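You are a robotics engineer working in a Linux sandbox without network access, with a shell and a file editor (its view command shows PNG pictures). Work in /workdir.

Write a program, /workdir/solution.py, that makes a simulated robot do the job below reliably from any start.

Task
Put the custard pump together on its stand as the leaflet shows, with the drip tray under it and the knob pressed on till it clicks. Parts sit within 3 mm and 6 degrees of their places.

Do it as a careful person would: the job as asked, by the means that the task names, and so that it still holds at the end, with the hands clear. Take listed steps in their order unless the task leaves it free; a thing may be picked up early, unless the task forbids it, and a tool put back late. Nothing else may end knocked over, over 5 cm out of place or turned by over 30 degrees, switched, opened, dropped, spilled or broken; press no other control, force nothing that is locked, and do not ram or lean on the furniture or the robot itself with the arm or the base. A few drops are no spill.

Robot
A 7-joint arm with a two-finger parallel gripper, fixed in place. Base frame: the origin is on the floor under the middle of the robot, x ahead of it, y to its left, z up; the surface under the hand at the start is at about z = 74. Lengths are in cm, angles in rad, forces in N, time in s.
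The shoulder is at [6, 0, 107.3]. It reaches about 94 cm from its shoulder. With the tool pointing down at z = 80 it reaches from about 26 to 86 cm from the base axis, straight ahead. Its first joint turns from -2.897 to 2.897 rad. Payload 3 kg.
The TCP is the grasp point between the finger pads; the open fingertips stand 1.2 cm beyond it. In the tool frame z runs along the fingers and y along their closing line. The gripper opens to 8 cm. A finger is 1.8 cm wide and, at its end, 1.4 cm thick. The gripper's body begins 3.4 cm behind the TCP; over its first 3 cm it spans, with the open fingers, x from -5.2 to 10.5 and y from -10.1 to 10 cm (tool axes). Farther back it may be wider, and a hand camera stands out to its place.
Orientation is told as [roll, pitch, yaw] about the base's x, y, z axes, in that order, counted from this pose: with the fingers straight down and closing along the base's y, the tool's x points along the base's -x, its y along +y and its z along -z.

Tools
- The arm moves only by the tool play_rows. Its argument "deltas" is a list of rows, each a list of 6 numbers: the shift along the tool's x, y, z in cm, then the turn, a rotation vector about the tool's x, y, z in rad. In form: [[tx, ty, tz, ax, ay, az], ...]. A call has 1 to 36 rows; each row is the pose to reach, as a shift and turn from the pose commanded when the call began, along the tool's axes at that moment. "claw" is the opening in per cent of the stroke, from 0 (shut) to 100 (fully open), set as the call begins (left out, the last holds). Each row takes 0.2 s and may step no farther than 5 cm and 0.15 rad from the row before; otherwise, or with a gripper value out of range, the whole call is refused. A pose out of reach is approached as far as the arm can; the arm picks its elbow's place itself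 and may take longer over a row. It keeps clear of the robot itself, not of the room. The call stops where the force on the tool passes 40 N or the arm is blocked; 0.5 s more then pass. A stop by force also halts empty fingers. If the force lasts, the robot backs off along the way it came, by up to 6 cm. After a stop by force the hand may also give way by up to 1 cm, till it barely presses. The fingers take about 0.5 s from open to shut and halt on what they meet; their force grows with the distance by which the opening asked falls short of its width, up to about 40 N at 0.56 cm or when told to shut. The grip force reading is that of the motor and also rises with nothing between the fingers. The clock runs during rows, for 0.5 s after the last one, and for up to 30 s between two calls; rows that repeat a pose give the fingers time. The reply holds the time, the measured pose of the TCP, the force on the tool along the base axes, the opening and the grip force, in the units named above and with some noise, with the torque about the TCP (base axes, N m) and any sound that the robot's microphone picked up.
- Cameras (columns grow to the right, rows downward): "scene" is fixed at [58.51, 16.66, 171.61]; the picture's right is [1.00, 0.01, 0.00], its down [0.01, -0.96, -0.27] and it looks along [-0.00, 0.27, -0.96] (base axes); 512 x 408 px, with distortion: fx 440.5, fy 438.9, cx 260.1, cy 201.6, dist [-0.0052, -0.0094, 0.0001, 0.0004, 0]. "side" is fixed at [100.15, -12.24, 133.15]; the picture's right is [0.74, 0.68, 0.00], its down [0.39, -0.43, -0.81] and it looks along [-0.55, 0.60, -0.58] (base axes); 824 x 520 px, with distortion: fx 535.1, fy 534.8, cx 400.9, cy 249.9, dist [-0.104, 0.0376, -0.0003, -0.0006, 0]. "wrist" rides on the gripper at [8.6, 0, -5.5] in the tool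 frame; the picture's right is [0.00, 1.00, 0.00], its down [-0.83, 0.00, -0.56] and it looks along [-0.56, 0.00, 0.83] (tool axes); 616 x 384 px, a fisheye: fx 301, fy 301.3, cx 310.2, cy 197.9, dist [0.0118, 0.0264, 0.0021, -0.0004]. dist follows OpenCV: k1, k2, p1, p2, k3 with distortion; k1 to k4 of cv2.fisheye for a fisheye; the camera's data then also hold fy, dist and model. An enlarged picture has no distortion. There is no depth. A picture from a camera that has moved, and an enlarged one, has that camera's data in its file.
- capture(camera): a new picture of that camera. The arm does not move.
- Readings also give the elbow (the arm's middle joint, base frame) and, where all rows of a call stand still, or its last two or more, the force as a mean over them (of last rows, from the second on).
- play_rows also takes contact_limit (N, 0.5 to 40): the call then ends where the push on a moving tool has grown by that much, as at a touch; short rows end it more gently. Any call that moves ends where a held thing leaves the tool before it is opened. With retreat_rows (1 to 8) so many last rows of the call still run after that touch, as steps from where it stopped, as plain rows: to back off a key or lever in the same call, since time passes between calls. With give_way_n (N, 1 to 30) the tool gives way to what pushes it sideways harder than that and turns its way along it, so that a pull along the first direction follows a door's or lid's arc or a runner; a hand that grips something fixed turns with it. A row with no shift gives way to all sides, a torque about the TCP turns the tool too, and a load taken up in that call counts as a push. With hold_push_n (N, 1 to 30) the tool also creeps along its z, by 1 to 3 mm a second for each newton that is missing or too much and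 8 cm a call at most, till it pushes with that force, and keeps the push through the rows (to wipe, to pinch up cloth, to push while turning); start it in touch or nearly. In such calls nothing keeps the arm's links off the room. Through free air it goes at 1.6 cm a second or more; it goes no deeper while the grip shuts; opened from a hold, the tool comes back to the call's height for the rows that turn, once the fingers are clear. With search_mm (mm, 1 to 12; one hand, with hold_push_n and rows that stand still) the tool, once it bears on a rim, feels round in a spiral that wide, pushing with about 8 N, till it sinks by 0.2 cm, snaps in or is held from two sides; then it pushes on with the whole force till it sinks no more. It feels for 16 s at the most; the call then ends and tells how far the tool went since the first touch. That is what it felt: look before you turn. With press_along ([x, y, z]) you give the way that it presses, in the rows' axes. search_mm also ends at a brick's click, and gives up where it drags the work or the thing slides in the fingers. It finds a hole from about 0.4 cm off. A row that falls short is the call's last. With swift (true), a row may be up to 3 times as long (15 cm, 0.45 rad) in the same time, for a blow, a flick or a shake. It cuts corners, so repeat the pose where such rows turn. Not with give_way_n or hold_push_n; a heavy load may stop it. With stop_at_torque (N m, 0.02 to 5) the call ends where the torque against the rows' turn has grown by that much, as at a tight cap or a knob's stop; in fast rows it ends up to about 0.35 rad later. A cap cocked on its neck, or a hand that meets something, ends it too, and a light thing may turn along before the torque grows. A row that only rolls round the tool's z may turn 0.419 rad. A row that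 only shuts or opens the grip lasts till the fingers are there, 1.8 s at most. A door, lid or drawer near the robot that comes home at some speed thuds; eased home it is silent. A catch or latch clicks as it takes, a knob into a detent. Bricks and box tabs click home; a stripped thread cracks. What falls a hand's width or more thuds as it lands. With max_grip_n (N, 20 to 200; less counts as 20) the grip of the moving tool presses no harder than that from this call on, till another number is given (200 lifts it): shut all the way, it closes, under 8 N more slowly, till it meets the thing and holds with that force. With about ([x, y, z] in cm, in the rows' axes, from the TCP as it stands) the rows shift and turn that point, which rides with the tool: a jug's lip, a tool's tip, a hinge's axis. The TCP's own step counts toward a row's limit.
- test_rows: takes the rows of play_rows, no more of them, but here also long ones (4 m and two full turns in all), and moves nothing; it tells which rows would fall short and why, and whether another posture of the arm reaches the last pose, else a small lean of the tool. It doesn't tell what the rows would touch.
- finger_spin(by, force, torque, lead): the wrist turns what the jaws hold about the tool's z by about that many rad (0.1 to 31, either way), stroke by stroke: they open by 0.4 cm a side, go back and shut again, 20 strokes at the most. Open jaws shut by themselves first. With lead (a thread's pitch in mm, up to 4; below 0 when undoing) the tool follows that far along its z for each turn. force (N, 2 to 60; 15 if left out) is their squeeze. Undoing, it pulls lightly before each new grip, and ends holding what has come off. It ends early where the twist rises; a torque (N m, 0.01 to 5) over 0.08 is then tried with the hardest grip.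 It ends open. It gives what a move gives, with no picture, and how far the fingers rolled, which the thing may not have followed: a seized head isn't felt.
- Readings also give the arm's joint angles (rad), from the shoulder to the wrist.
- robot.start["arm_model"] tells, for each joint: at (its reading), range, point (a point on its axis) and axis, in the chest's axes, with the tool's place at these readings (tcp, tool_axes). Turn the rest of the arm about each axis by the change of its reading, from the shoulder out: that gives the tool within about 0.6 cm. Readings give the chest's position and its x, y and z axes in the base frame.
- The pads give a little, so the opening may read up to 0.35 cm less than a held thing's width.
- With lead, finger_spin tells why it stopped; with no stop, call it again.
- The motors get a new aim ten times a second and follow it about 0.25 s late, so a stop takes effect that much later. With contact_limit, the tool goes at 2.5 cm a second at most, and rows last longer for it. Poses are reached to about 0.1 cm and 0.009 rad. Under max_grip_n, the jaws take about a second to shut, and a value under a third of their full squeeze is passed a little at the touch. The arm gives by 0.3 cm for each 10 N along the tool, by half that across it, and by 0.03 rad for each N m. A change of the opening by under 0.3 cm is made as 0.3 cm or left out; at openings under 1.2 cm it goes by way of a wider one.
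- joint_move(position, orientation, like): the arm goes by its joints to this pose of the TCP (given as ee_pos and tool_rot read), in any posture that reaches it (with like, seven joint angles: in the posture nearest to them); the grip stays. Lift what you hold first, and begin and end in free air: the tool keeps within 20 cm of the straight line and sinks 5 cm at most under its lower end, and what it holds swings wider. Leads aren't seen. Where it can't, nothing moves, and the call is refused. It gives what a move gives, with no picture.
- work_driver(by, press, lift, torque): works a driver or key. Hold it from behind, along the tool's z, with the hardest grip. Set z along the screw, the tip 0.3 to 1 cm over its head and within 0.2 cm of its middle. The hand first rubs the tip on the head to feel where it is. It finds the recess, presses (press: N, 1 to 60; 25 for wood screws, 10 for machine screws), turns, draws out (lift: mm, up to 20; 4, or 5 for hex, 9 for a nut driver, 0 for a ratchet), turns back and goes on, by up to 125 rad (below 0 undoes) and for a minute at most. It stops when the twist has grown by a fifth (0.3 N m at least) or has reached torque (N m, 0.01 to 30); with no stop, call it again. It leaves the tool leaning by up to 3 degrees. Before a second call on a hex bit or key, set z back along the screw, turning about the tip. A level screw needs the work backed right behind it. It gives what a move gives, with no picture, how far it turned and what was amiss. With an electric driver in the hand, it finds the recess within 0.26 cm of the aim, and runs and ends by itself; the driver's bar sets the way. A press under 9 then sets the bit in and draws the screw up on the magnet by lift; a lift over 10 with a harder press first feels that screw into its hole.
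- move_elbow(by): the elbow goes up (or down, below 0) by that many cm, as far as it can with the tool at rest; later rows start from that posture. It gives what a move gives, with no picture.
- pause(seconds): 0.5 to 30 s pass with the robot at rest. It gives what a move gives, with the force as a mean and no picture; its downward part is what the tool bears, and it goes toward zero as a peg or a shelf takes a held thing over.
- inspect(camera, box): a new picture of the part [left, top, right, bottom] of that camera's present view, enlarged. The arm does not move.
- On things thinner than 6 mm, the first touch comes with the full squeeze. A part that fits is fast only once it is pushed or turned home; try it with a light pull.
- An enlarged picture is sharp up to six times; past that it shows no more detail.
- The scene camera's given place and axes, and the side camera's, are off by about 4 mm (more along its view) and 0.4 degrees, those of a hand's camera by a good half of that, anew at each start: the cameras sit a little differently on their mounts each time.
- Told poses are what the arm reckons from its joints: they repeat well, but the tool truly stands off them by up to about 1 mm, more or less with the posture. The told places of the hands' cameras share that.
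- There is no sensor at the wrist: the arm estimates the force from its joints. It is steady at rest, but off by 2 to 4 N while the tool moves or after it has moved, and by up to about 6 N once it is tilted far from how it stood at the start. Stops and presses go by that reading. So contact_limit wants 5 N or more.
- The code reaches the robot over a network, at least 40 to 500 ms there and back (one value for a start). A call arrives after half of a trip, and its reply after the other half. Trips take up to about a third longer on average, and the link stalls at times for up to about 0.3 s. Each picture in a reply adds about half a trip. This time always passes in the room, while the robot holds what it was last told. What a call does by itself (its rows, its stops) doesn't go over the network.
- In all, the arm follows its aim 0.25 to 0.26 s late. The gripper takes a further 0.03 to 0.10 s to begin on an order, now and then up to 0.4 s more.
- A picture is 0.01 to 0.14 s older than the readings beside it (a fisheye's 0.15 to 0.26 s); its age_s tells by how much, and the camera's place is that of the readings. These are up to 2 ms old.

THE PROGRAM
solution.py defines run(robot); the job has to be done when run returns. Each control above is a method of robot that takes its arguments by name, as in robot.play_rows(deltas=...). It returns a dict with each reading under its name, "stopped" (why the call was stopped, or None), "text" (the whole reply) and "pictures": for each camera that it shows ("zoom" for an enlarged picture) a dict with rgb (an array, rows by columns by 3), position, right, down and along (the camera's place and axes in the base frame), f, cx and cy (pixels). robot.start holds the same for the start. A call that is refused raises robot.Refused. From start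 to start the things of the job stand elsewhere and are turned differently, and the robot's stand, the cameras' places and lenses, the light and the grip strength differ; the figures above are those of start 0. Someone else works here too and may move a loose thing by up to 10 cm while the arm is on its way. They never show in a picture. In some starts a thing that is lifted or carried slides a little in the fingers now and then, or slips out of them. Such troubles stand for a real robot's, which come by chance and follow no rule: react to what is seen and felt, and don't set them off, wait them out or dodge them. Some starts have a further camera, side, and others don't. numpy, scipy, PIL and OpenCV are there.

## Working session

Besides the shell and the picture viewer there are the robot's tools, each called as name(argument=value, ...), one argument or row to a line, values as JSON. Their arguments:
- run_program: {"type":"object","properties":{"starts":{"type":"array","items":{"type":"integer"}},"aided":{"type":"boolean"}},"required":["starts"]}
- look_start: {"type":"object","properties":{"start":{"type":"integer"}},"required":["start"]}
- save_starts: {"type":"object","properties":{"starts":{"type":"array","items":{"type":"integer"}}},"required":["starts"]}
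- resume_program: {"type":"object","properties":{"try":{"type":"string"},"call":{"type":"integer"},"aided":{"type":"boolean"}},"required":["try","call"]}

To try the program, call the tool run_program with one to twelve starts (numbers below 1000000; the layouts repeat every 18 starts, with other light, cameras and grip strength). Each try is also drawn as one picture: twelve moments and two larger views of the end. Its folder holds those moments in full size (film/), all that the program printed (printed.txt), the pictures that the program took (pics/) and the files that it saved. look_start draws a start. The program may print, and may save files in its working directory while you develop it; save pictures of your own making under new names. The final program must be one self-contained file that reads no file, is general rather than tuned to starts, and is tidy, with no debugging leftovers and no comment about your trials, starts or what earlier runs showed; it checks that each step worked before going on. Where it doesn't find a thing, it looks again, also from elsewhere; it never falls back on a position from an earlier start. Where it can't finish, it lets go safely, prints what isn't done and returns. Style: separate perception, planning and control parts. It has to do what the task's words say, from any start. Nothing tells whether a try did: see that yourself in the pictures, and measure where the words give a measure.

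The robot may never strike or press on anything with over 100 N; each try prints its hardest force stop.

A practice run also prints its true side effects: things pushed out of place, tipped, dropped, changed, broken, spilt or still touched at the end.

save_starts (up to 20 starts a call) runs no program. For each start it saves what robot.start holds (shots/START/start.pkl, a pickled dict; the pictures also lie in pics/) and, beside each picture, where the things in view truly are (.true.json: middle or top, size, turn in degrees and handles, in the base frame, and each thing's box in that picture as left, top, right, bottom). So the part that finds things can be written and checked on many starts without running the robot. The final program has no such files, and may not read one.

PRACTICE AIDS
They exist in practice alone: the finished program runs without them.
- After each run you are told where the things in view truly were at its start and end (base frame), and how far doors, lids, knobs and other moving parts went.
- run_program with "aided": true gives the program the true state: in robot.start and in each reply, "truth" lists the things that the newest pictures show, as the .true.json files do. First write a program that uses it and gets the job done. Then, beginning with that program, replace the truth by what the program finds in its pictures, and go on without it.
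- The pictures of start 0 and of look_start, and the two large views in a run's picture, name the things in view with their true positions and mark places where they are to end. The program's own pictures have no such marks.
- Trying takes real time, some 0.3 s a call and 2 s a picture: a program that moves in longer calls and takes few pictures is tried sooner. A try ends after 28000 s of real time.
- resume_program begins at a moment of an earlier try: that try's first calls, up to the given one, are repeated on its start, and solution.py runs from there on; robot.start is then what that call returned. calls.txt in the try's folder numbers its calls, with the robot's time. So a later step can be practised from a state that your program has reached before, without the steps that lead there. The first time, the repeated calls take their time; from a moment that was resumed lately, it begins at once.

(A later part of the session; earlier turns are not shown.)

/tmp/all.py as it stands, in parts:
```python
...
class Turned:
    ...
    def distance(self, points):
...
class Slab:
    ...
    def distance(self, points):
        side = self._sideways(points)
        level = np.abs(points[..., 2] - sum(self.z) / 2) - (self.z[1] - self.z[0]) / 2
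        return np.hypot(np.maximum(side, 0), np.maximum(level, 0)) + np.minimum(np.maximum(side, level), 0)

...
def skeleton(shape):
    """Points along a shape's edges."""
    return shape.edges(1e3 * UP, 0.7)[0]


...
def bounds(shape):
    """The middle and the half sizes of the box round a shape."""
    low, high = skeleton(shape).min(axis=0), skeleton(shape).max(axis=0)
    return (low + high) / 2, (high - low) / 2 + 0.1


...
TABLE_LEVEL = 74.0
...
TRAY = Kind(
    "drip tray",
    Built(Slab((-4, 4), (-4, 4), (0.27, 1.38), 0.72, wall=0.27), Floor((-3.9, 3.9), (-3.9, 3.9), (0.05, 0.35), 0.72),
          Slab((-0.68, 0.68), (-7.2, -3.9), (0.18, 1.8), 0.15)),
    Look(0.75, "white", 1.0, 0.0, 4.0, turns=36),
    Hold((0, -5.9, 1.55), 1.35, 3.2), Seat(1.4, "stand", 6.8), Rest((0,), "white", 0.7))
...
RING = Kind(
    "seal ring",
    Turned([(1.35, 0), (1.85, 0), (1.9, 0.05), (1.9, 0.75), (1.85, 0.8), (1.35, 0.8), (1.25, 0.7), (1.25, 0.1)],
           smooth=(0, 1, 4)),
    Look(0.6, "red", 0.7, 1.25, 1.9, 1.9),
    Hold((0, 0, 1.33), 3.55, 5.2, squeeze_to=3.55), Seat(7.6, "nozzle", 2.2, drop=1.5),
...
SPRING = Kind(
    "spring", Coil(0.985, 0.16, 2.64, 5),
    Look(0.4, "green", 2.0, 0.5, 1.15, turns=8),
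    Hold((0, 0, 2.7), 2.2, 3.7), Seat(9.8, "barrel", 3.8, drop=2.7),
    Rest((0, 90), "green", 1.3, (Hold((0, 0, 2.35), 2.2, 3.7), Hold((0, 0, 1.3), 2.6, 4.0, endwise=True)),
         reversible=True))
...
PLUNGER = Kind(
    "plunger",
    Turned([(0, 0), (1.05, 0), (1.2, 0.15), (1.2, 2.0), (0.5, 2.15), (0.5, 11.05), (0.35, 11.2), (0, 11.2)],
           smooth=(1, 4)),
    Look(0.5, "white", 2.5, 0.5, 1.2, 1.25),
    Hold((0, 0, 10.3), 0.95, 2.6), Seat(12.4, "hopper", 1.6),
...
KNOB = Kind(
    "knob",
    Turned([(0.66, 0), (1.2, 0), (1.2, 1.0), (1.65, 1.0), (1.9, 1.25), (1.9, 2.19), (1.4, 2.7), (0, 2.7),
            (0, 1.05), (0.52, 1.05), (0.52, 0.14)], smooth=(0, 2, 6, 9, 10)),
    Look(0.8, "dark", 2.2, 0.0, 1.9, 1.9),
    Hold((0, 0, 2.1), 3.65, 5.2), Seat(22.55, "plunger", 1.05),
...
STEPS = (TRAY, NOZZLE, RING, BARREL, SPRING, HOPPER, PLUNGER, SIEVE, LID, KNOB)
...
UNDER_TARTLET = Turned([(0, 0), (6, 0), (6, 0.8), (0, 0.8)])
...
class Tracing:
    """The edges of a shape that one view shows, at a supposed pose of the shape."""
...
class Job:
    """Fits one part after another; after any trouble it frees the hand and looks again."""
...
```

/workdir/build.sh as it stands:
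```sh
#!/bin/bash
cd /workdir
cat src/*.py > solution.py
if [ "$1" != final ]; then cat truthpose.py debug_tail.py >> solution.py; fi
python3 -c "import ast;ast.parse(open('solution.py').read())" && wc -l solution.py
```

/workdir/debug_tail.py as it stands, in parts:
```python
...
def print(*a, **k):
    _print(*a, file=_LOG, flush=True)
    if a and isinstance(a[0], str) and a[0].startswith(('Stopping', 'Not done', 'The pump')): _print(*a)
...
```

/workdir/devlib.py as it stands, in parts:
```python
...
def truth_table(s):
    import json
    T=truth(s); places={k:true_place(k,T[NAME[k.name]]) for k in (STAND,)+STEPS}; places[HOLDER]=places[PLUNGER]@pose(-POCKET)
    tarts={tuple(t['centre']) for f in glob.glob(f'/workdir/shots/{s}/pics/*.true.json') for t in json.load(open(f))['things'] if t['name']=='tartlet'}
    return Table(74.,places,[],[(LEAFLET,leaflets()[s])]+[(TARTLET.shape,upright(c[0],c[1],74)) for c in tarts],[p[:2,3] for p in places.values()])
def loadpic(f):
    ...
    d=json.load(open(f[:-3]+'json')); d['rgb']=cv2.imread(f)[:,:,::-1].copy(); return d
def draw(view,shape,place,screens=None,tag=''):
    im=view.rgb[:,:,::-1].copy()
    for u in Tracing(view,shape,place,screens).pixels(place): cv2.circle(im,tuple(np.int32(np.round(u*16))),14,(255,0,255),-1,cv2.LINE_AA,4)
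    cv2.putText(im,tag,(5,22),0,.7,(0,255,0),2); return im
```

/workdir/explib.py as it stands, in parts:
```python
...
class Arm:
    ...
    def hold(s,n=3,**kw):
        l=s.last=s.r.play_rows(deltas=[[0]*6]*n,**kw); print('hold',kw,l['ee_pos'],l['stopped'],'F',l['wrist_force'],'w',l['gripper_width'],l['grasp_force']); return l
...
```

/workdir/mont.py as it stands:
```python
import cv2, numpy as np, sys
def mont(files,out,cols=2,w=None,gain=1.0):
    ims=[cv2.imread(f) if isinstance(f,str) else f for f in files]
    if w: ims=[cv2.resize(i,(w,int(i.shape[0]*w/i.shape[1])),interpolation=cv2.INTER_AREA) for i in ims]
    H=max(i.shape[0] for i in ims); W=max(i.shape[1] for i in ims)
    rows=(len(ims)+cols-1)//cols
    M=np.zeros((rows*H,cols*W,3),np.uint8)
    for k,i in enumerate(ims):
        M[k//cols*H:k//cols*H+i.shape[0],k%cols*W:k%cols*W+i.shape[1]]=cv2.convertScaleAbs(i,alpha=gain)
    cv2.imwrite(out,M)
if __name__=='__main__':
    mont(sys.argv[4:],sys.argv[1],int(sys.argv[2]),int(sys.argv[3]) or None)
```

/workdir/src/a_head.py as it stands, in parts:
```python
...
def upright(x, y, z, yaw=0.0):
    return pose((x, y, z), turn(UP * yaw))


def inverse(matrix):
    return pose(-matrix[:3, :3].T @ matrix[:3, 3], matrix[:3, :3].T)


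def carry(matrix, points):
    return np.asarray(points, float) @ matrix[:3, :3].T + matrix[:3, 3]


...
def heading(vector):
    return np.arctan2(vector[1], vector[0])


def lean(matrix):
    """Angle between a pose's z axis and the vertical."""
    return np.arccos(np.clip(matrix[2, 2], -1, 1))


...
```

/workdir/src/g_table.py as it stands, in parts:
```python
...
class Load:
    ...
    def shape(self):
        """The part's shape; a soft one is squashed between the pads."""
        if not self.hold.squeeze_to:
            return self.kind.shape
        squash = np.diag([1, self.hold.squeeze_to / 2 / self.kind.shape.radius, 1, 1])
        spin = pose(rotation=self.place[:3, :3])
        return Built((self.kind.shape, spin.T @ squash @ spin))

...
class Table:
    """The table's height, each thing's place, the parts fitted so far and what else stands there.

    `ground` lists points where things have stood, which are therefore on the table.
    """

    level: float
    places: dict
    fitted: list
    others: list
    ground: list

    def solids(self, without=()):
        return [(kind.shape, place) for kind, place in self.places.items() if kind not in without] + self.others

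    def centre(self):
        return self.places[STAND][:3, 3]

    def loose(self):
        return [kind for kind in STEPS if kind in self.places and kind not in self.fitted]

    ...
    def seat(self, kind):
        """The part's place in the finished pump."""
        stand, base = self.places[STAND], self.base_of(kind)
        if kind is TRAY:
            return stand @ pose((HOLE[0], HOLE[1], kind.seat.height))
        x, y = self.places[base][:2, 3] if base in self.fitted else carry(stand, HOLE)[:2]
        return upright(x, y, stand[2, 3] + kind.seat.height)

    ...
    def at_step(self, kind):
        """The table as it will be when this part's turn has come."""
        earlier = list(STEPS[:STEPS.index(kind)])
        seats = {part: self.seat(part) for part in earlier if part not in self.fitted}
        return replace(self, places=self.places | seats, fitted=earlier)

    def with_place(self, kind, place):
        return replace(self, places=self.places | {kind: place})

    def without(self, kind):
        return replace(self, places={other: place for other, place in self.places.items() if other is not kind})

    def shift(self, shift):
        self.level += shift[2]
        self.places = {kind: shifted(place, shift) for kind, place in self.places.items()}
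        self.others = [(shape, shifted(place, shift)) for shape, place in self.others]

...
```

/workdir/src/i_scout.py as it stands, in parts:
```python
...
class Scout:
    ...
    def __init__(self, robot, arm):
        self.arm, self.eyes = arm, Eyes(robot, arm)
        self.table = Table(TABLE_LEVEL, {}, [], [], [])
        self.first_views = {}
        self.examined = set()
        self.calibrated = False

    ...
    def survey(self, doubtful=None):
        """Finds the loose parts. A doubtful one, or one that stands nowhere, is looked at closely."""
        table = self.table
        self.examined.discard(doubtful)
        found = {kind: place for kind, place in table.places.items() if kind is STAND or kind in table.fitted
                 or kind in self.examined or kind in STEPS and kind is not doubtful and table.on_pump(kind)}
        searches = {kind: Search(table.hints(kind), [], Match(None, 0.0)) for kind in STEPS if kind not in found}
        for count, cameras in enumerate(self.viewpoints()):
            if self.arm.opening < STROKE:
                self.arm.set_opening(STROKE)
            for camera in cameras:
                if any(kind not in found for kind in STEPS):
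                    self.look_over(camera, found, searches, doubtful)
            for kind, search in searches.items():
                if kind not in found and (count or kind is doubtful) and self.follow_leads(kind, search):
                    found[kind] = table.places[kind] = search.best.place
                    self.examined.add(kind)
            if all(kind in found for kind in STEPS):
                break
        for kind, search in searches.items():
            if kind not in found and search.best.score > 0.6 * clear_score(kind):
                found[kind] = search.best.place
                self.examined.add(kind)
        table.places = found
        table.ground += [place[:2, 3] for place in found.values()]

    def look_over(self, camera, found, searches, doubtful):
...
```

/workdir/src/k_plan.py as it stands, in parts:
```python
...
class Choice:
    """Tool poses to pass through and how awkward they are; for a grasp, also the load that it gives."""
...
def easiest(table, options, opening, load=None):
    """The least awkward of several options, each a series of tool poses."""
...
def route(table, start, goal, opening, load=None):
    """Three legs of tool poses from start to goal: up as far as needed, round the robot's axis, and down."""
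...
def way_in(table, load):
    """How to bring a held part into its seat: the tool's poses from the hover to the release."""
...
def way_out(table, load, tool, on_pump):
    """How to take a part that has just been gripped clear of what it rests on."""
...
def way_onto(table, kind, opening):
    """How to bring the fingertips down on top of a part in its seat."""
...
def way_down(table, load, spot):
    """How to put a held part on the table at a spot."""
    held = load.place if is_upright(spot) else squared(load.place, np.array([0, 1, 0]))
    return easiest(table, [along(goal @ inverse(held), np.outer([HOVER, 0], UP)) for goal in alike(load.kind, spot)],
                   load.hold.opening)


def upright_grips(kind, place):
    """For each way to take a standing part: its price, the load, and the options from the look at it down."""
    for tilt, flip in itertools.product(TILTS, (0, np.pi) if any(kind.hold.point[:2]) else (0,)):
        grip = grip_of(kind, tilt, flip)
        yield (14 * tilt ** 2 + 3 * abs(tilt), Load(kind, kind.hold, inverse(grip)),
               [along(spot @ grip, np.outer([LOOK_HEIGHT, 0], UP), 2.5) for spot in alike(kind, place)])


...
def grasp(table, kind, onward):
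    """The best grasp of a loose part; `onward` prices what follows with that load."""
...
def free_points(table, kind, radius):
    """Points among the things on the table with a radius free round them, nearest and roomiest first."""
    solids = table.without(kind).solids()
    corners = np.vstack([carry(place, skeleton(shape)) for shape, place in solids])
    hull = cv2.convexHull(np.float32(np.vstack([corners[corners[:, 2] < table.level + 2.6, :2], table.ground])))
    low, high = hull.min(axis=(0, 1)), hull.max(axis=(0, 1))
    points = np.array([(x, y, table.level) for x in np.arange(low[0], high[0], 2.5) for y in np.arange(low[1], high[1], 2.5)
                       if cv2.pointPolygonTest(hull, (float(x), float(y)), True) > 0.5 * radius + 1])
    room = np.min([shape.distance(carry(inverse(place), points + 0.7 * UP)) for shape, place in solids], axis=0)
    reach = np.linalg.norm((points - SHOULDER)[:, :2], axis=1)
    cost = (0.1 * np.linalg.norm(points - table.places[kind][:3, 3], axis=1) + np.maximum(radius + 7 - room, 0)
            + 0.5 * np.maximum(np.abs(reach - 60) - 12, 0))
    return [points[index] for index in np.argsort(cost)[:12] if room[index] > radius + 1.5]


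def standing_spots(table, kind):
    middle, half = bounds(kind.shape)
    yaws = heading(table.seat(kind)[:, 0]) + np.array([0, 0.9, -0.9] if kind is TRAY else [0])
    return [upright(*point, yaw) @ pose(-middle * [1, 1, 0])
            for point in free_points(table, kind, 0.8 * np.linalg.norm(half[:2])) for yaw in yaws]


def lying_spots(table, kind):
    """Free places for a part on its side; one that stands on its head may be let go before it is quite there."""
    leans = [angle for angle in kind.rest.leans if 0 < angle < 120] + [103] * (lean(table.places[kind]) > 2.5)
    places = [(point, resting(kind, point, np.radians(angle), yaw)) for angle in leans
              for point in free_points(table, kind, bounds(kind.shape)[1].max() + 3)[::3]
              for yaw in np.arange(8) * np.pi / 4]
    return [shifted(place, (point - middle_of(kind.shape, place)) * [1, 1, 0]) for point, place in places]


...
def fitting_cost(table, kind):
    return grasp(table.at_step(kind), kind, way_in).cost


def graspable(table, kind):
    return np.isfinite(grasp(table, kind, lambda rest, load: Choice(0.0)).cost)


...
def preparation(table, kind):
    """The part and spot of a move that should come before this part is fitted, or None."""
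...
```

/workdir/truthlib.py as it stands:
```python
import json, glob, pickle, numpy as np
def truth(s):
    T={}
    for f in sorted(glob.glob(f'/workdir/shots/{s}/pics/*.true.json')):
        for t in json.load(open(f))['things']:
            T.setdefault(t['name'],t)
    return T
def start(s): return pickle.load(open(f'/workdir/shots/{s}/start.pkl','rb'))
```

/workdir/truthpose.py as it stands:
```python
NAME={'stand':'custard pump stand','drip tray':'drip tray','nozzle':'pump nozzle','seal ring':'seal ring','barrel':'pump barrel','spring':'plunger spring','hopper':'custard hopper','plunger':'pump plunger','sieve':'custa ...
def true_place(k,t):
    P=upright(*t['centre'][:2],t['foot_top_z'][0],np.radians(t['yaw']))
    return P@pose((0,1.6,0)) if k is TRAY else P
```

```bash
cd /workdir && ls -la src && ./build.sh && cat > test_plan.py <<'EOF'
exec(open('/workdir/devlib.py').read())
for s in map(int,sys.argv[1:]):
    t=truth_table(s); out=[]; t0=time.time()
    for k in STEPS:
        for _ in range(4):
            p=preparation(t,k)
            if p is None: break
            out.append('[%s -> %s]'%(p[0].name,(p[1]-t.places[p[0]])[:2,3].round())); t.places[p[0]]=p[1]
        g=grasp(t,k,way_in)
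        if g.tools is None: out.append(k.name.split()[-1][:4]+' NONE')
        else:
            tool=g.tools[-1]; ld=g.load; w=way_in(t.without(k),ld)
            try: r=np.vstack(route(t.without(k),way_out(t,ld,tool,False)[-1],w.tools[0],k.hold.opening,ld)); z='%d'%r[:,2,3].max()
            except Trouble: z='NOROUTE'
            out.append('%s %d/%.0f/%s'%(k.name.split()[-1][:4],round(np.degrees(np.arcsin(-tool[2,0]))),g.cost,z)+(str((inverse(t.seat(k))@w.tools[1]@ld.place)[:3,3].round(1)) if k is TRAY else ''))
        t.places[k]=t.seat(k)
        if k in (RING,KNOB): out.append('tamp%.0f'%way_onto(t,k,Job.TAMPING[k]).cost)
        t.fitted.append(k)
    print(s,' '.join(out),'%.0fs'%(time.time()-t0))
EOF
timeout 550 python3 test_plan.py 0 1 2 3 4 5 6 7 8 9 10 11 12 13 14 15 16 17
```

```text
total 136
drwxr-xr-x 2 agent agent  4096 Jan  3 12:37 .
drwxr-xr-x 7 agent agent  4096 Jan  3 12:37 ..
-rw-r--r-- 1 agent agent  2592 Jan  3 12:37 a_head.py
-rw-r--r-- 1 agent agent  9766 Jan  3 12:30 b_shapes.py
-rw-r--r-- 1 agent agent  7796 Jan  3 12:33 c_parts.py
-rw-r--r-- 1 agent agent  5475 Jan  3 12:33 c_robot.py
-rw-r--r-- 1 agent agent  6958 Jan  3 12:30 d_view.py
-rw-r--r-- 1 agent agent  5524 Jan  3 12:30 e_fit.py
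-rw-r--r-- 1 agent agent  8080 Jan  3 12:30 f_find.py
-rw-r--r-- 1 agent agent  4467 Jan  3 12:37 g_table.py
-rw-r--r-- 1 agent agent 10709 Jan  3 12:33 h_eyes.py
-rw-r--r-- 1 agent agent 11432 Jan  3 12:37 i_scout.py
-rw-r--r-- 1 agent agent 19425 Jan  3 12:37 k_plan.py
-rw-r--r-- 1 agent agent  5770 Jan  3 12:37 m_arm.py
-rw-r--r-- 1 agent agent 10248 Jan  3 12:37 p_job.py
2372 solution.py
0 tray 18/17/89[-0.  -7.2  3. ] nozz 0/3/89 ring 0/5/89 tamp1 barr 0/1/92 spri 0/4/94 hopp 0/1/98 plun 0/1/107 siev 0/4/104 lid 0/4/103 knob -10/3/103 tamp0 9s
1 tray 10/8/81[ 0.  -7.6  0. ] nozz 0/4/89 ring 0/5/89 tamp1 barr 18/4/92 spri 0/4/94 hopp 0/1/98 plun 0/1/107 siev 0/4/104 lid 0/4/103 knob 0/2/103 tamp0 11s
2 [drip tray -> [1. 2.]] tray 10/10/81[ 0.  -7.6  0. ] nozz 0/3/92 ring 0/5/89 tamp1 barr 0/1/92 spri 0/4/94 hopp 0/1/98 plun 0/1/107 siev 0/4/104 lid 0/4/103 knob 0/2/103 tamp0 12s
3 tray 10/8/81[-0.  -7.6  0. ] nozz 0/3/89 ring 0/5/89 tamp1 barr 0/1/92 [plunger -> [-21. -15.]] [spring -> [-16.  -7.]] spri 0/4/94 hopp 0/1/98 plun 0/1/107 siev 0/4/104 lid 0/4/103 knob 0/3/103 tamp0 12s
4 tray 10/18/86[ 0.  -7.2  3. ] nozz -10/5/90 ring 0/5/89 tamp1 barr 0/1/92 spri 0/4/94 hopp 0/1/98 plun 0/1/107 siev 0/4/104 lid 0/4/103 knob 0/2/103 tamp0 9s
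5 tray 10/9/81[ 0.  -7.6  0. ] nozz 0/3/89 ring 0/5/89 tamp1 barr 0/1/92 spri 0/4/94 hopp 0/1/98 plun 10/2/107 siev 0/4/104 lid 0/4/103 knob -10/3/103 tamp0 8s
6 tray 10/12/81[-0.  -7.6  0. ] nozz 0/3/89 ring 0/5/89 tamp1 barr 0/1/92 spri 0/4/94 hopp 0/1/98 plun 0/1/107 siev 0/4/104 lid 0/4/103 knob -18/6/103 tamp0 10s
7 [knob -> [-19. -17.]] tray -10/12/86[-0.  -7.6  0. ] nozz 0/3/89 ring 0/5/89 tamp1 barr 0/1/92 spri 0/4/94 hopp 0/1/98 plun 10/3/107 siev 0/4/104 lid 0/4/103 knob 0/2/103 tamp0 13s
8 tray 10/14/87[ 7.  -0.7  1.2] nozz 0/3/89 ring 0/5/89 tamp1 barr 0/1/92 spri 0/4/94 hopp 0/1/98 plun 0/1/107 siev 0/4/104 lid 0/4/103 knob 10/5/103 tamp0 9s
9 [drip tray -> [4. 6.]] tray 10/10/81[-0.  -7.6  0. ] nozz 0/3/89 ring 0/5/89 tamp1 barr 0/1/92 spri 10/7/94 hopp 0/1/98 plun 0/1/107 siev 0/4/104 lid 0/4/103 knob 18/5/103 tamp0 9s
10 tray -10/15/82[ 7.  -0.7  1.2] nozz 0/4/89 ring 0/5/89 tamp1 barr 18/4/92 spri 0/4/94 hopp 0/1/98 plun 0/1/107 siev 0/4/104 lid 0/4/103 knob 0/2/103 tamp0 11s
11 [drip tray -> [ 5. -4.]] tray 10/12/81[ 0.  -7.6  0. ] nozz -10/6/92 ring 0/6/89 tamp1 barr 0/1/92 spri 0/4/94 hopp 0/1/98 plun 0/1/107 siev 0/4/104 lid 0/4/103 knob 0/2/103 tamp0 12s
12 [drip tray -> [2. 6.]] tray 10/17/82[ 7.  -0.7  1.2] nozz 0/3/89 ring 0/5/89 tamp1 barr 0/2/92 spri 0/4/94 hopp 0/1/98 plun 0/1/107 siev 0/4/104 lid 0/4/103 knob 0/2/103 tamp0 11s
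13 tray 10/8/81[ 0.  -7.6  0. ] nozz 18/8/90 ring 10/6/89 tamp1 barr 0/1/92 spri 0/4/94 hopp 0/1/98 plun 0/1/107 siev 0/4/104 lid 0/4/103 knob 0/2/103 tamp0 9s
14 tray 10/8/81[ 0.  -7.6  0. ] nozz 0/3/89 ring 0/5/89 tamp1 barr 0/1/92 spri 0/4/94 hopp 0/1/98 plun 0/1/107 siev 0/4/104 lid 0/4/103 knob 0/2/103 tamp0 10s
15 tray 10/15/86[ 0.  -7.2  3. ] nozz 10/4/90 ring 0/5/89 tamp1 barr 0/1/92 spri 0/4/94 hopp 0/1/98 plun 0/1/107 siev 0/4/104 lid 0/4/103 knob 0/2/103 tamp0 9s
16 tray -10/8/81[ 0.  -7.6  0. ] nozz 0/3/89 ring 0/5/89 tamp1 barr 0/1/92 spri 0/4/94 hopp 0/1/98 plun 0/1/107 siev 0/4/104 lid 0/4/103 knob 26/9/103 tamp0 8s
17 tray NONE nozz 10/4/90 ring 0/5/89 tamp1 barr 18/7/92 spri 0/4/94 hopp 0/1/98 plun 10/2/107 siev 0/4/104 lid 0/4/103 knob 0/3/103 tamp0 12s
```

```bash
cd /workdir && cat > /tmp/t17.py <<'EOF'
exec(open('/workdir/devlib.py').read())
t=truth_table(17)
for k,p in t.places.items(): print(k.name,p[:3,3],np.degrees(heading(p[:,0])).round())
print('graspable',graspable(t,TRAY), grasp(t,TRAY,lambda r,l:Choice(0.)).cost)
for price,load,opts in upright_grips(TRAY,t.places[TRAY]):
    a=easiest(t,opts,load.hold.opening).cost; b=way_in(t.without(TRAY),load).cost
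    if np.isfinite(a) or np.isfinite(b): print('%.1f'%price,np.degrees(lean(load.place)).round(),load.place[:3,2].round(2),'take %.1f in %.1f'%(a,b))
for spot in standing_spots(t,TRAY):
    after=t.with_place(TRAY,spot)
    print(spot[:2,3].round(),'%.1f'%fitting_cost(after,TRAY),'%.1f'%grasp(t,TRAY,lambda rest,load:way_down(rest,load,spot)).cost)
EOF
python3 /tmp/t17.py; ls shots/17/pics
```

```text
stand [65.8 36.7 74. ] -47.0
drip tray [71.29  9.18 74.  ] 125.0
nozzle [84.3 12.  74. ] 71.0
seal ring [61.9 15.5 74. ] -22.0
barrel [82.9 35.8 74. ] 144.0
spring [74.  22.9 74. ] 171.0
hopper [53.5 56.9 74. ] -140.0
plunger [81.9 25.1 74.5] -41.0
sieve [42.6 42.6 74. ] -122.0
lid [51.8 27.4 74. ] -34.0
knob [79.2 17.6 74. ] 136.0
parts holder [79.82 26.9  74.  ] -41.0
graspable True 3.3816957836770256
0.0 180.0 [ 0.  0. -1.] take 3.4 in inf
1.0 170.0 [-0.17  0.   -0.98] take inf in 8.7
1.0 170.0 [-0.17  0.   -0.98] take 3.4 in inf
1.0 170.0 [ 0.17  0.   -0.98] take 3.4 in inf
2.3 162.0 [-0.31  0.   -0.95] take inf in 11.0
2.3 162.0 [-0.31  0.   -0.95] take 3.9 in inf
2.3 162.0 [ 0.31  0.   -0.95] take 4.4 in inf
4.2 154.0 [-0.44  0.   -0.9 ] take 7.1 in inf
6.7 146.0 [ 0.56  0.   -0.83] take inf in 13.7
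000_scene.json
000_scene.png
000_scene.true.json
000_side.json
000_side.png
000_side.true.json
000_wrist.json
000_wrist.png
000_wrist.true.json
```

View /workdir/shots/17/pics/000_scene.png

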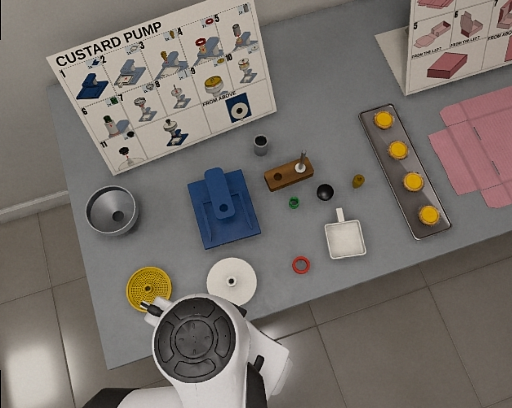

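```bash
cd /workdir && python3 - <<'EOF'
def sub(path, old, new, count=1):
    s=open(path).read()
    assert old in s, (path, old)
    open(path,'w').write(s.replace(old,new,count))
sub('src/g_table.py','''    `ground` lists points where things have stood, which are therefore on the table.
''','''    `ground` is the outline round all that has stood there, and so lies within the table's top.
''')
sub('src/g_table.py','    ground: list\n','    ground: np.ndarray = None\n')
sub('src/g_table.py','''    def shift(self, shift):''','''    def note_ground(self):
        corners = np.vstack([carry(place, skeleton(shape)) for shape, place in self.solids()])
        feet = np.float32(corners[corners[:, 2] < self.level + 2.6, :2])
        self.ground = cv2.convexHull(feet if self.ground is None else np.vstack([feet, self.ground]))[:, 0]

    def shift(self, shift):''')
sub('src/i_scout.py','Table(TABLE_LEVEL, {}, [], [], [])','Table(TABLE_LEVEL, {}, [], [])')
sub('src/i_scout.py','        table.ground += [place[:2, 3] for place in found.values()]\n','        table.note_ground()\n')
s=open('src/k_plan.py').read()
a=s.index('    corners = np.vstack([carry(place, skeleton(shape)) for shape, place in solids])'); b=s.index('    room = np.min([shape.distance(carry(inverse(place), points + 0.7')
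s=s[:a]+'''    low, high = table.ground.min(axis=0), table.ground.max(axis=0)
    points = np.array([(x, y, table.level) for x in np.arange(low[0], high[0], 2.0) for y in np.arange(low[1], high[1], 2.0)
                       if cv2.pointPolygonTest(table.ground, (float(x), float(y)), True) > 0.4 * radius + 0.5])
'''+s[b:]
s=s.replace("return [points[index] for index in np.argsort(cost)[:12] if room[index] > radius + 1.5]","return [points[index] for index in np.argsort(cost) if room[index] > radius + 1.5][:16]")
open('src/k_plan.py','w').write(s)
s=open('devlib.py').read()
s=s.replace("    return Table(74.,places,[],","    t=Table(74.,places,[],").replace("for c in tarts],[p[:2,3] for p in places.values()])","for c in tarts]+[(UNDER_TARTLET,upright(c[0],c[1],74)) for c in tarts]); t.note_ground(); return t")
s=s.replace("def draw(view,shape,place,screens=None,tag=''):","def draw(view,shape,place,tag=''):").replace("Tracing(view,shape,place,screens)","Tracing(view,shape,place)")
open('devlib.py','w').write(s)
EOF
python3 /tmp/t17.py | tail -22; timeout 550 python3 test_plan.py 2 3 7 9 11 12 17
```

```text
1.0 170.0 [-0.17  0.   -0.98] take 3.4 in inf
1.0 170.0 [ 0.17  0.   -0.98] take 3.4 in inf
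2.3 162.0 [-0.31  0.   -0.95] take inf in 11.0
2.3 162.0 [-0.31  0.   -0.95] take 3.9 in inf
2.3 162.0 [ 0.31  0.   -0.95] take 4.4 in inf
4.2 154.0 [-0.44  0.   -0.9 ] take 7.1 in inf
6.7 146.0 [ 0.56  0.   -0.83] take inf in 13.7
[73.  9.] 13.2 10.5
[72.  9.] 13.4 6.0
[73.  8.] 13.0 6.6
[73. 11.] 13.2 inf
[72. 11.] 13.4 6.0
[73. 10.] 13.0 6.6
[71. 11.] 13.2 10.7
[70. 11.] 13.5 6.0
[71. 10.] 13.1 6.6
[75. 11.] 13.2 inf
[74. 11.] 13.4 6.0
[75. 10.] 13.0 6.6
[73. 13.] 13.2 inf
[72. 13.] 13.4 6.1
[73. 12.] 13.0 6.6
2 [drip tray -> [0. 0.]] tray 10/10/81[ 0.  -7.6  0. ] nozz 0/3/92 ring 0/5/89 tamp1 barr 0/1/92 spri 0/4/94 hopp 0/1/98 plun 0/1/107 siev 0/4/104 lid 0/4/103 knob 0/2/103 tamp0 12s
3 tray 10/8/81[-0.  -7.6  0. ] nozz 0/3/89 ring 0/5/89 tamp1 barr 0/1/92 spri NONE hopp 0/1/98 plun 18/4/107 siev 0/4/104 lid 0/4/103 knob 0/3/103 tamp0 11s
7 [knob -> [-18. -17.]] tray -10/12/86[-0.  -7.6  0. ] nozz 0/3/89 ring 0/5/89 tamp1 barr 0/1/92 spri 0/4/94 hopp 0/1/98 plun 10/3/107 siev 0/4/104 lid 0/4/103 knob 0/2/103 tamp0 15s
9 [drip tray -> [2. 5.]] tray 10/10/81[-0.  -7.6  0. ] nozz 0/3/89 ring 0/5/89 tamp1 barr 0/1/92 spri 10/7/94 hopp 0/1/98 plun 0/1/107 siev 0/4/104 lid 0/4/103 knob 18/5/103 tamp0 10s
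11 [drip tray -> [ 1. -2.]] tray 10/13/81[ 0.  -7.6  0. ] nozz -10/6/92 ring 0/6/89 tamp1 barr 0/1/92 spri 0/4/94 hopp 0/1/98 plun 0/1/107 siev 0/4/104 lid 0/4/103 knob 0/2/103 tamp0 12s
12 [drip tray -> [0. 2.]] tray 10/17/87[ 7.  -0.7  1.2] nozz 0/3/89 ring 0/5/89 tamp1 barr 0/2/92 spri 0/4/94 hopp 0/1/98 plun 0/1/107 siev 0/4/104 lid 0/4/103 knob 0/2/103 tamp0 13s
17 [drip tray -> [ 2. -0.]] tray 10/13/86[-0.  -7.2  3. ] nozz 10/4/90 ring 0/5/89 tamp1 barr 18/7/92 spri 0/4/94 hopp 0/1/98 plun 10/2/107 siev 0/4/104 lid 0/4/103 knob 0/3/103 tamp0 11s
```

```bash
cd /workdir && cat > /tmp/t3.py <<'EOF'
exec(open('/workdir/devlib.py').read())
t=truth_table(3)
for k,p in t.places.items(): print(k.name,p[:3,3],np.degrees(heading(p[:,0])).round())
t=t.at_step(SPRING)
print('graspable',graspable(t,SPRING), fitting_cost(t,SPRING))
for m in t.loose(): print(m.name, graspable(t.without(m),SPRING) if m is not SPRING else '', fitting_cost(t.without(m),SPRING) if m is not SPRING else '')
for spot in standing_spots(t,PLUNGER):
    after=t.with_place(PLUNGER,spot)
    print(spot[:2,3].round(),'%.1f'%fitting_cost(after,PLUNGER),graspable(after,SPRING),'%.1f'%grasp(t,PLUNGER,lambda rest,load:way_down(rest,load,spot)).cost)
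EOF
python3 /tmp/t3.py
```

```text
stand [63.  49.1 74. ] -38.0
drip tray [52.62 31.08 74.  ] 10.0
nozzle [59.7 18.5 74. ] -129.0
seal ring [64.9 21.  74. ] -3.0
barrel [73.1 23.8 74. ] -122.0
spring [88.5 33.4 74. ] -1.0
hopper [52.  64.3 74. ] 157.0
plunger [80.5 38.1 74.5] -13.0
sieve [31.9 61.5 74. ] -54.0
lid [40.4 46.7 74. ] 68.0
knob [65.8 35.4 74. ] -48.0
parts holder [77.82 38.72 74.  ] -13.0
graspable False inf
spring  
hopper False inf
plunger True 17.39529287516868
sieve False inf
lid False inf
knob False inf
[73. 26.] 1.2 False 3.6
[73. 28.] 1.2 False 3.6
[71. 26.] 1.2 False 3.6
[73. 24.] 1.2 False 3.5
[71. 24.] 1.2 False 3.6
[69. 26.] 1.2 False 3.6
[69. 24.] 1.2 False 3.6
[67. 24.] 1.2 False 3.6
[69. 22.] 1.2 False 3.6
[65. 24.] 1.2 False 3.6
[67. 22.] 1.2 False 3.6
[75. 26.] 1.2 False 3.6
[65. 22.] 1.2 False 3.6
[63. 24.] 1.2 False 3.6
[61. 26.] 1.2 False 3.6
[75. 28.] 1.2 False 3.6
```

View /workdir/shots/3/pics/000_scene.png

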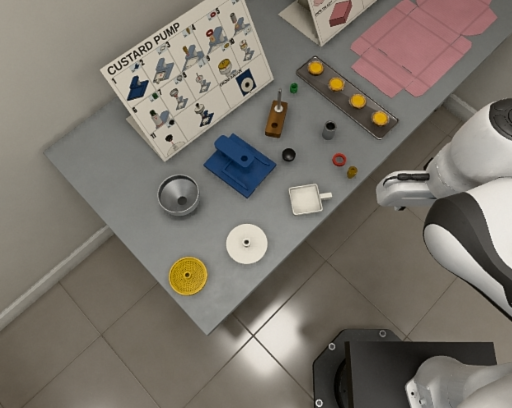

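```bash
cd /workdir && python3 - <<'EOF'
s=open('src/k_plan.py').read()
s=s.replace("""    return [points[index] for index in np.argsort(cost) if room[index] > radius + 1.5][:16]
""","""    chosen = []
    for index in np.argsort(cost):
        if room[index] > radius + 1.5 and all(np.linalg.norm(points[index] - point) > 4.2 for point in chosen):
            chosen.append(points[index])
    return chosen[:16]
""")
s=s.replace("free_points(table, kind, bounds(kind.shape)[1].max() + 3)[::3]","free_points(table, kind, bounds(kind.shape)[1].max() + 3)[:5]")
open('src/k_plan.py','w').write(s)
EOF
timeout 550 python3 test_plan.py 2 3 7 9 11 12 17; ./build.sh
```

```text
2 [drip tray -> [0. 0.]] tray 10/10/81[ 0.  -7.6  0. ] nozz 0/3/92 ring 0/5/89 tamp1 barr 0/1/92 spri 0/4/94 hopp 0/1/98 plun 0/1/107 siev 0/4/104 lid 0/4/103 knob 0/2/103 tamp0 12s
3 tray 10/8/81[-0.  -7.6  0. ] nozz 0/3/89 ring 0/5/89 tamp1 barr 0/1/92 [plunger -> [-19. -18.]] spri -42/17/94 hopp 0/1/98 plun 0/1/107 siev 0/4/104 lid 0/4/103 knob 0/3/103 tamp0 11s
7 [knob -> [-18. -17.]] tray -10/12/86[-0.  -7.6  0. ] nozz 0/3/89 ring 0/5/89 tamp1 barr 0/1/92 spri 0/4/94 hopp 0/1/98 plun 10/3/107 siev 0/4/104 lid 0/4/103 knob 0/2/103 tamp0 16s
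9 [drip tray -> [2. 5.]] tray 10/10/81[-0.  -7.6  0. ] nozz 0/3/89 ring 0/5/89 tamp1 barr 0/1/92 spri 10/7/94 hopp 0/1/98 plun 0/1/107 siev 0/4/104 lid 0/4/103 knob 18/5/103 tamp0 10s
11 [drip tray -> [ 1. -2.]] tray 10/13/81[ 0.  -7.6  0. ] nozz -10/6/92 ring 0/6/89 tamp1 barr 0/1/92 spri 0/4/94 hopp 0/1/98 plun 0/1/107 siev 0/4/104 lid 0/4/103 knob 0/2/103 tamp0 13s
12 [drip tray -> [0. 2.]] tray 10/17/87[ 7.  -0.7  1.2] nozz 0/3/89 ring 0/5/89 tamp1 barr 0/2/92 spri 0/4/94 hopp 0/1/98 plun 0/1/107 siev 0/4/104 lid 0/4/103 knob 0/2/103 tamp0 13s
17 [drip tray -> [ 2. -0.]] tray 10/13/86[-0.  -7.2  3. ] nozz 10/4/90 ring 0/5/89 tamp1 barr 18/7/92 spri 0/4/94 hopp 0/1/98 plun 10/2/107 siev 0/4/104 lid 0/4/103 knob 0/3/103 tamp0 11s
2379 solution.py
```

run_program(
  starts=[1,2,6,17],
  aided=true,
)

```text
start 1: the program ran to its end; ended at 472 s after 304 calls; force stops 0; side effects: none; picture: runs/021_start1/film.png
truly, at the start (base frame, cm): custard pump stand middle [58.8, 44.6, 77.8], turned -45.0 degrees; drip tray middle [48.2, 29.8, 74.9], turned -65.0 degrees; pump nozzle middle [49.0, 50.4, 76.4], turned -123.0 degrees; seal ring middle [62.2, 25.5, 74.4], turned -151.0 degrees; pump barrel middle [83.4, 30.3, 76.6], turned 99.0 degrees; plunger spring middle [62.5, 16.6, 75.3], turned 162.0 degrees; custard hopper middle [43.6, 59.8, 77.6], turned -59.0 degrees; pump plunger middle [70.6, 31.3, 80.1], turned -40.0 degrees; custard sieve middle [27.2, 54.1, 75.0], turned -74.0 degrees; hopper lid middle [37.4, 40.5, 75.3], turned -93.0 degrees; plunger knob middle [68.5, 21.3, 75.3], turned -179.0 degrees; tartlet middle [73.8, 5.2, 75.5], turned 135.0 degrees; tartlet middle [79.8, 11.2, 75.5], turned -175.0 degrees
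truly, at the end (base frame, cm): custard pump stand middle [58.8, 44.6, 77.8], turned -45.0 degrees; drip tray middle [56.3, 42.1, 76.4], turned -45.0 degrees; pump nozzle middle [57.3, 43.2, 81.4], turned -17.0 degrees; seal ring middle [62.5, 35.3, 75.7], turned -106.0 degrees; pump barrel middle [83.4, 30.3, 76.6], turned 99.0 degrees; plunger spring middle [62.5, 16.6, 75.3], turned 162.0 degrees; custard hopper middle [43.6, 59.8, 77.6], turned -59.0 degrees; pump plunger middle [58.4, 25.2, 79.6], turned -30.0 degrees; custard sieve middle [27.2, 54.1, 75.0], turned -74.0 degrees; hopper lid middle [37.4, 40.5, 75.3], turned -93.0 degrees; plunger knob middle [68.5, 21.3, 75.3], turned -179.0 degrees; pump parts holder middle [68.4, 33.1, 75.1], turned -40.0 degrees; tartlet middle [73.8, 5.2, 75.5], turned 135.0 degrees; tartlet middle [79.8, 11.2, 75.5], turned -175.0 degrees; narrow tray middle [82.7, 14.1, 74.4], turned -45.0 degrees; tartlet middle [85.7, 17.1, 75.5], turned -125.0 degrees
TypeError: can't multiply sequence by non-int of type 'numpy.bool'

start 2: the program ran to its end; ended at 398 s after 254 calls; force stops 0; side effects: none; picture: runs/021_start2/film.png
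truly, at the start (base frame, cm): custard pump stand middle [54.4, 48.7, 77.8], turned -45.0 degrees; drip tray middle [45.1, 35.7, 74.9], turned -153.0 degrees; pump nozzle middle [73.3, 25.2, 76.4], turned 132.0 degrees; seal ring middle [65.1, 19.1, 74.4], turned -163.0 degrees; pump barrel middle [35.3, 45.2, 76.6], turned 0.0 degrees; plunger spring middle [70.4, 41.9, 75.3], turned -24.0 degrees; custard hopper middle [45.1, 60.7, 77.6], turned -41.0 degrees; pump plunger middle [65.2, 34.0, 80.1], turned -22.0 degrees; custard sieve middle [35.4, 68.2, 75.0], turned 44.0 degrees; hopper lid middle [26.4, 53.5, 75.3], turned 171.0 degrees; plunger knob middle [55.6, 21.9, 75.3], turned 154.0 degrees
truly, at the end (base frame, cm): custard pump stand middle [54.4, 48.7, 77.8], turned -45.0 degrees; drip tray middle [52.0, 46.2, 76.4], turned -45.0 degrees; pump nozzle middle [53.0, 47.3, 81.4], turned 164.0 degrees; seal ring middle [53.0, 47.4, 82.0], turned -101.0 degrees; pump barrel middle [53.0, 47.4, 85.0], turned -13.0 degrees; plunger spring middle [53.1, 47.4, 85.1], turned 3.0 degrees; custard hopper middle [53.0, 47.4, 89.8], turned -56.0 degrees; pump plunger middle [53.0, 47.3, 92.0], turned 0.0 degrees; custard sieve middle [53.0, 47.4, 91.9], turned 32.0 degrees; hopper lid middle [53.0, 47.4, 94.1], turned 141.0 degrees; plunger knob middle [53.0, 47.3, 98.0], turned 169.0 degrees; pump parts holder middle [62.8, 34.8, 75.1], turned -23.0 degrees; custard pump leaflet middle [70.8, 70.4, 87.3], turned -29.0 degrees
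The pump is assembled and the knob has clicked.

start 6: the program ran to its end; ended at 146 s after 86 calls; force stops 0; side effects: none; picture: runs/021_start6/film.png
truly, at the start (base frame, cm): custard pump stand middle [59.9, 39.1, 77.8], turned -49.0 degrees; drip tray middle [35.7, 36.1, 74.9], turned 35.0 degrees; pump nozzle middle [44.4, 43.4, 76.4], turned 71.0 degrees; seal ring middle [65.9, 8.2, 74.4], turned 20.0 degrees; pump barrel middle [63.3, 15.4, 76.6], turned 105.0 degrees; plunger spring middle [60.2, 23.9, 75.3], turned 18.0 degrees; custard hopper middle [48.0, 59.8, 77.6], turned 134.0 degrees; pump plunger middle [75.7, 22.8, 80.1], turned -42.0 degrees; custard sieve middle [36.5, 54.3, 75.0], turned 45.0 degrees; hopper lid middle [46.3, 25.5, 75.3], turned -17.0 degrees; plunger knob middle [79.2, 32.4, 75.3], turned -14.0 degrees; tartlet middle [73.8, -1.8, 75.5], turned 135.0 degrees; tartlet middle [79.8, 4.1, 75.5], turned -175.0 degrees
truly, at the end (base frame, cm): custard pump stand middle [59.9, 39.1, 77.8], turned -49.0 degrees; drip tray middle [57.3, 36.7, 76.4], turned -49.0 degrees; pump nozzle middle [49.6, 40.5, 76.4], turned 24.0 degrees; seal ring middle [65.9, 8.2, 74.4], turned 20.0 degrees; pump barrel middle [63.3, 15.4, 76.6], turned 105.0 degrees; plunger spring middle [60.2, 23.9, 75.3], turned 18.0 degrees; custard hopper middle [48.0, 59.8, 77.6], turned 134.0 degrees; pump plunger middle [75.7, 22.8, 80.1], turned -42.0 degrees; custard sieve middle [36.5, 54.3, 75.0], turned 45.0 degrees; hopper lid middle [46.3, 25.5, 75.3], turned -17.0 degrees; plunger knob middle [79.2, 32.4, 75.3], turned -14.0 degrees; pump parts holder middle [73.6, 24.6, 75.1], turned -42.0 degrees; custard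 pump leaflet middle [75.6, 58.3, 87.3], turned -47.0 degrees
TypeError: can't multiply sequence by non-int of type 'numpy.bool'

start 17: the program ran to its end; ended at 384 s after 255 calls; force stops 0; side effects: none; picture: runs/021_start17/film.png
truly, at the start (base frame, cm): custard pump stand middle [65.8, 36.7, 77.8], turned -47.0 degrees; drip tray middle [72.6, 10.1, 74.9], turned 125.0 degrees; pump nozzle middle [84.3, 12.0, 76.4], turned 71.0 degrees; seal ring middle [61.9, 15.5, 74.4], turned -22.0 degrees; pump barrel middle [82.9, 35.8, 76.6], turned 144.0 degrees; plunger spring middle [74.0, 22.9, 75.3], turned 171.0 degrees; custard hopper middle [53.5, 56.9, 77.6], turned -140.0 degrees; pump plunger middle [81.9, 25.1, 80.1], turned -41.0 degrees; custard sieve middle [42.6, 42.6, 75.0], turned -122.0 degrees; hopper lid middle [51.8, 27.4, 75.3], turned -34.0 degrees; plunger knob middle [79.2, 17.6, 75.3], turned 136.0 degrees
truly, at the end (base frame, cm): custard pump stand middle [65.8, 36.7, 77.8], turned -47.0 degrees; drip tray middle [63.2, 34.3, 76.4], turned -47.0 degrees; pump nozzle middle [64.3, 35.3, 81.4], turned 71.0 degrees; seal ring middle [64.3, 35.2, 82.0], turned -5.0 degrees; pump barrel middle [64.3, 35.2, 85.0], turned 129.0 degrees; plunger spring middle [64.3, 35.1, 85.1], turned 155.0 degrees; custard hopper middle [64.3, 35.2, 89.8], turned -158.0 degrees; pump plunger middle [64.3, 35.2, 92.0], turned -29.0 degrees; custard sieve middle [64.3, 35.2, 91.9], turned -136.0 degrees; hopper lid middle [64.3, 35.3, 94.1], turned -35.0 degrees; plunger knob middle [64.3, 35.2, 97.9], turned 151.0 degrees; pump parts holder middle [79.8, 27.0, 75.1], turned -41.0 degrees; custard pump leaflet middle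 [83.8, 57.6, 87.3], turned -40.0 degrees
The pump is assembled and the knob has clicked.
```

```bash
cd /workdir && cat > S <<'EOF'
#!/bin/bash
# S run [start]: events of every start of a run
for d in /workdir/runs/$1_start${2:-*}; do echo "== $(basename $d) $(tail -1 $d/log.txt)"; 
grep -a "^Looking\|^Stopping\|^While\|heard\|MISSING\|^PUT_ASIDE\|HOME False\|^TAMP\|Error\|REFUSED\|^Not done\|stops so far\|^   fallen" $d/log.txt | sed 's/; the commanded pose is now the measured one//; s/ q3=[-0-9.]*//; s/ F\[[^]]*\]//' | cut -c1-${W:-140}; 
grep -a "^   held" $d/log.txt | awk '{l=$0; if (match(l,/slid \[[^]]*\]/)) {s=substr(l,RSTART+6,RLENGTH-7); n=split(s,a," "); if (a[1]^2+a[3]^2>0.06) print l}}' | cut -c1-${W:-140}; done
EOF
W=170 ./S 021; tail -22 runs/021_start1/log.txt | cut -c1-160
```

```text
== 021_start1 real time 423 cpu 92
Looking again: the seal ring is not in the fingers as it should be.
   fallen seal ring 0.24 lead [63.  35.4 73.9] err [-1.57  1.22  0.72] tilt 76.5/51 cpu 4
   fallen seal ring 0.01 lead [48.1 29.4 74. ] err [-12.56  -4.4    1.61] tilt 72.4/51 cpu 3
   fallen seal ring 0.29 lead [77.5 84.3 73.9] err [11.84 49.42 -0.08] tilt 89.6/51 cpu 2
   fallen seal ring 0.16 lead [82.3 90.3 73.9] err [16.82 58.12  0.06] tilt 89.1/51 cpu 2
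Looking again: the seal ring cannot be reached.
   fallen seal ring 0.22 lead [63.  35.4 73.9] err [ 0.24 -0.19  0.  ] tilt 63.6/51 cpu 4
   fallen seal ring 0.13 lead [74.3 84.7 74. ] err [ 9.31 51.6   0.12] tilt 73.0/51 cpu 2
   fallen seal ring 0.32 lead [77.5 84.3 73.9] err [11.83 49.12  0.08] tilt 89.7/51 cpu 2
Looking again: the seal ring cannot be reached.
   fallen seal ring 0.19 lead [63.  35.4 73.9] err [ 0.25 -0.19 -0.05] tilt 65.7/51 cpu 4
   fallen seal ring 0.29 lead [74.3 84.4 74. ] err [ 9.19 50.34  0.21] tilt 64.7/51 cpu 2
   fallen seal ring 0.32 lead [77.5 84.3 73.9] err [11.91 49.21  0.05] tilt 89.7/51 cpu 2
Looking again: the seal ring cannot be reached.
   fallen seal ring 0.30 lead [63.  35.4 73.9] err [-0.04 -0.04 -0.02] tilt 56.1/51 cpu 4
   fallen seal ring 0.21 lead [74.4 84.5 74. ] err [ 8.99 49.99  0.16] tilt 62.2/51 cpu 3
   fallen seal ring 0.09 lead [77.5 84.3 73.9] err [12.34 50.45  0.19] tilt 89.7/51 cpu 2
   fallen seal ring 0.19 lead [82.3 90.3 73.9] err [16.57 58.07  0.17] tilt 89.2/51 cpu 2
PUT_ASIDE plunger (after #286)
TypeError: can't multiply sequence by non-int of type 'numpy.bool'
   held seal ring 0.19/0.45 slid [-0.23  0.    0.46] turn [-0.   34.59  0.  ] err [-4.88  8.07 11.77] tilt 35.5/51 nom err [-5.11  7.82 12.23] 
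== 021_start17 real time 429 cpu 42
PUT_ASIDE drip tray (after #37)
  #251 play_[18] {'contact_limit': 20} t379 [64.54, 35.46, 98.74] w3.67/32 heard: snap | stopped in row 13: CONTACT
== 021_start2 real time 438 cpu 45
PUT_ASIDE drip tray (after #41)
  #250 play_[18] {'contact_limit': 20} t392 [53.06, 47.37, 98.59] w3.65/43 heard: snap | stopped in row 13: CONTACT
== 021_start6 real time 141 cpu 34
Looking again: the part has slipped out of the fingers.
   fallen nozzle 0.41 lead [49.6 40.1 74. ] err [ 0.02  0.08 -0.04] tilt 179.6/180 cpu 5
TypeError: can't multiply sequence by non-int of type 'numpy.bool'
    ~~~~~~~~~~~~^^
  File "solution.py", line 2222, in assemble
    self.advance()
    ~~~~~~~~~~~~^^
  File "solution.py", line 2197, in advance
    elif (move := preparation(self.table, kind)) is not None:
                  ~~~~~~~~~~~^^^^^^^^^^^^^^^^^^
  File "solution.py", line 2311, in g
    T0 = time.process_time(); r = f(*a, **k); after(r, *a, **k); return r
                                  ~^^^^^^^^^
  File "solution.py", line 1897, in preparation
    if (helps or fitting_cost(table.without(moved), kind) < AWKWARD) and (spot := set_aside(table, moved, kind)) is not None:
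                                                                                  ~~~~~~~~~^^^^^^^^^^^^^^^^^^^^
  File "solution.py", line 1876, in set_aside
    for spot in standing_spots(table, moved) + ([] if is_upright(table.places[moved]) else lying_spots(table, moved)):
                                                                                           ~~~~~~~~~~~^^^^^^^^^^^^^^
  File "solution.py", line 1851, in lying_spots
    leans = [angle for angle in kind.rest.leans if 0 < angle < 120] + [103] * (lean(table.places[kind]) > 2.5)
                                                                      ~~~~~~^~~~~~~~~~~~~~~~~~~~~~~~~~~~~~~~~~
TypeError: can't multiply sequence by non-int of type 'numpy.bool'

real time 423 cpu 92
```

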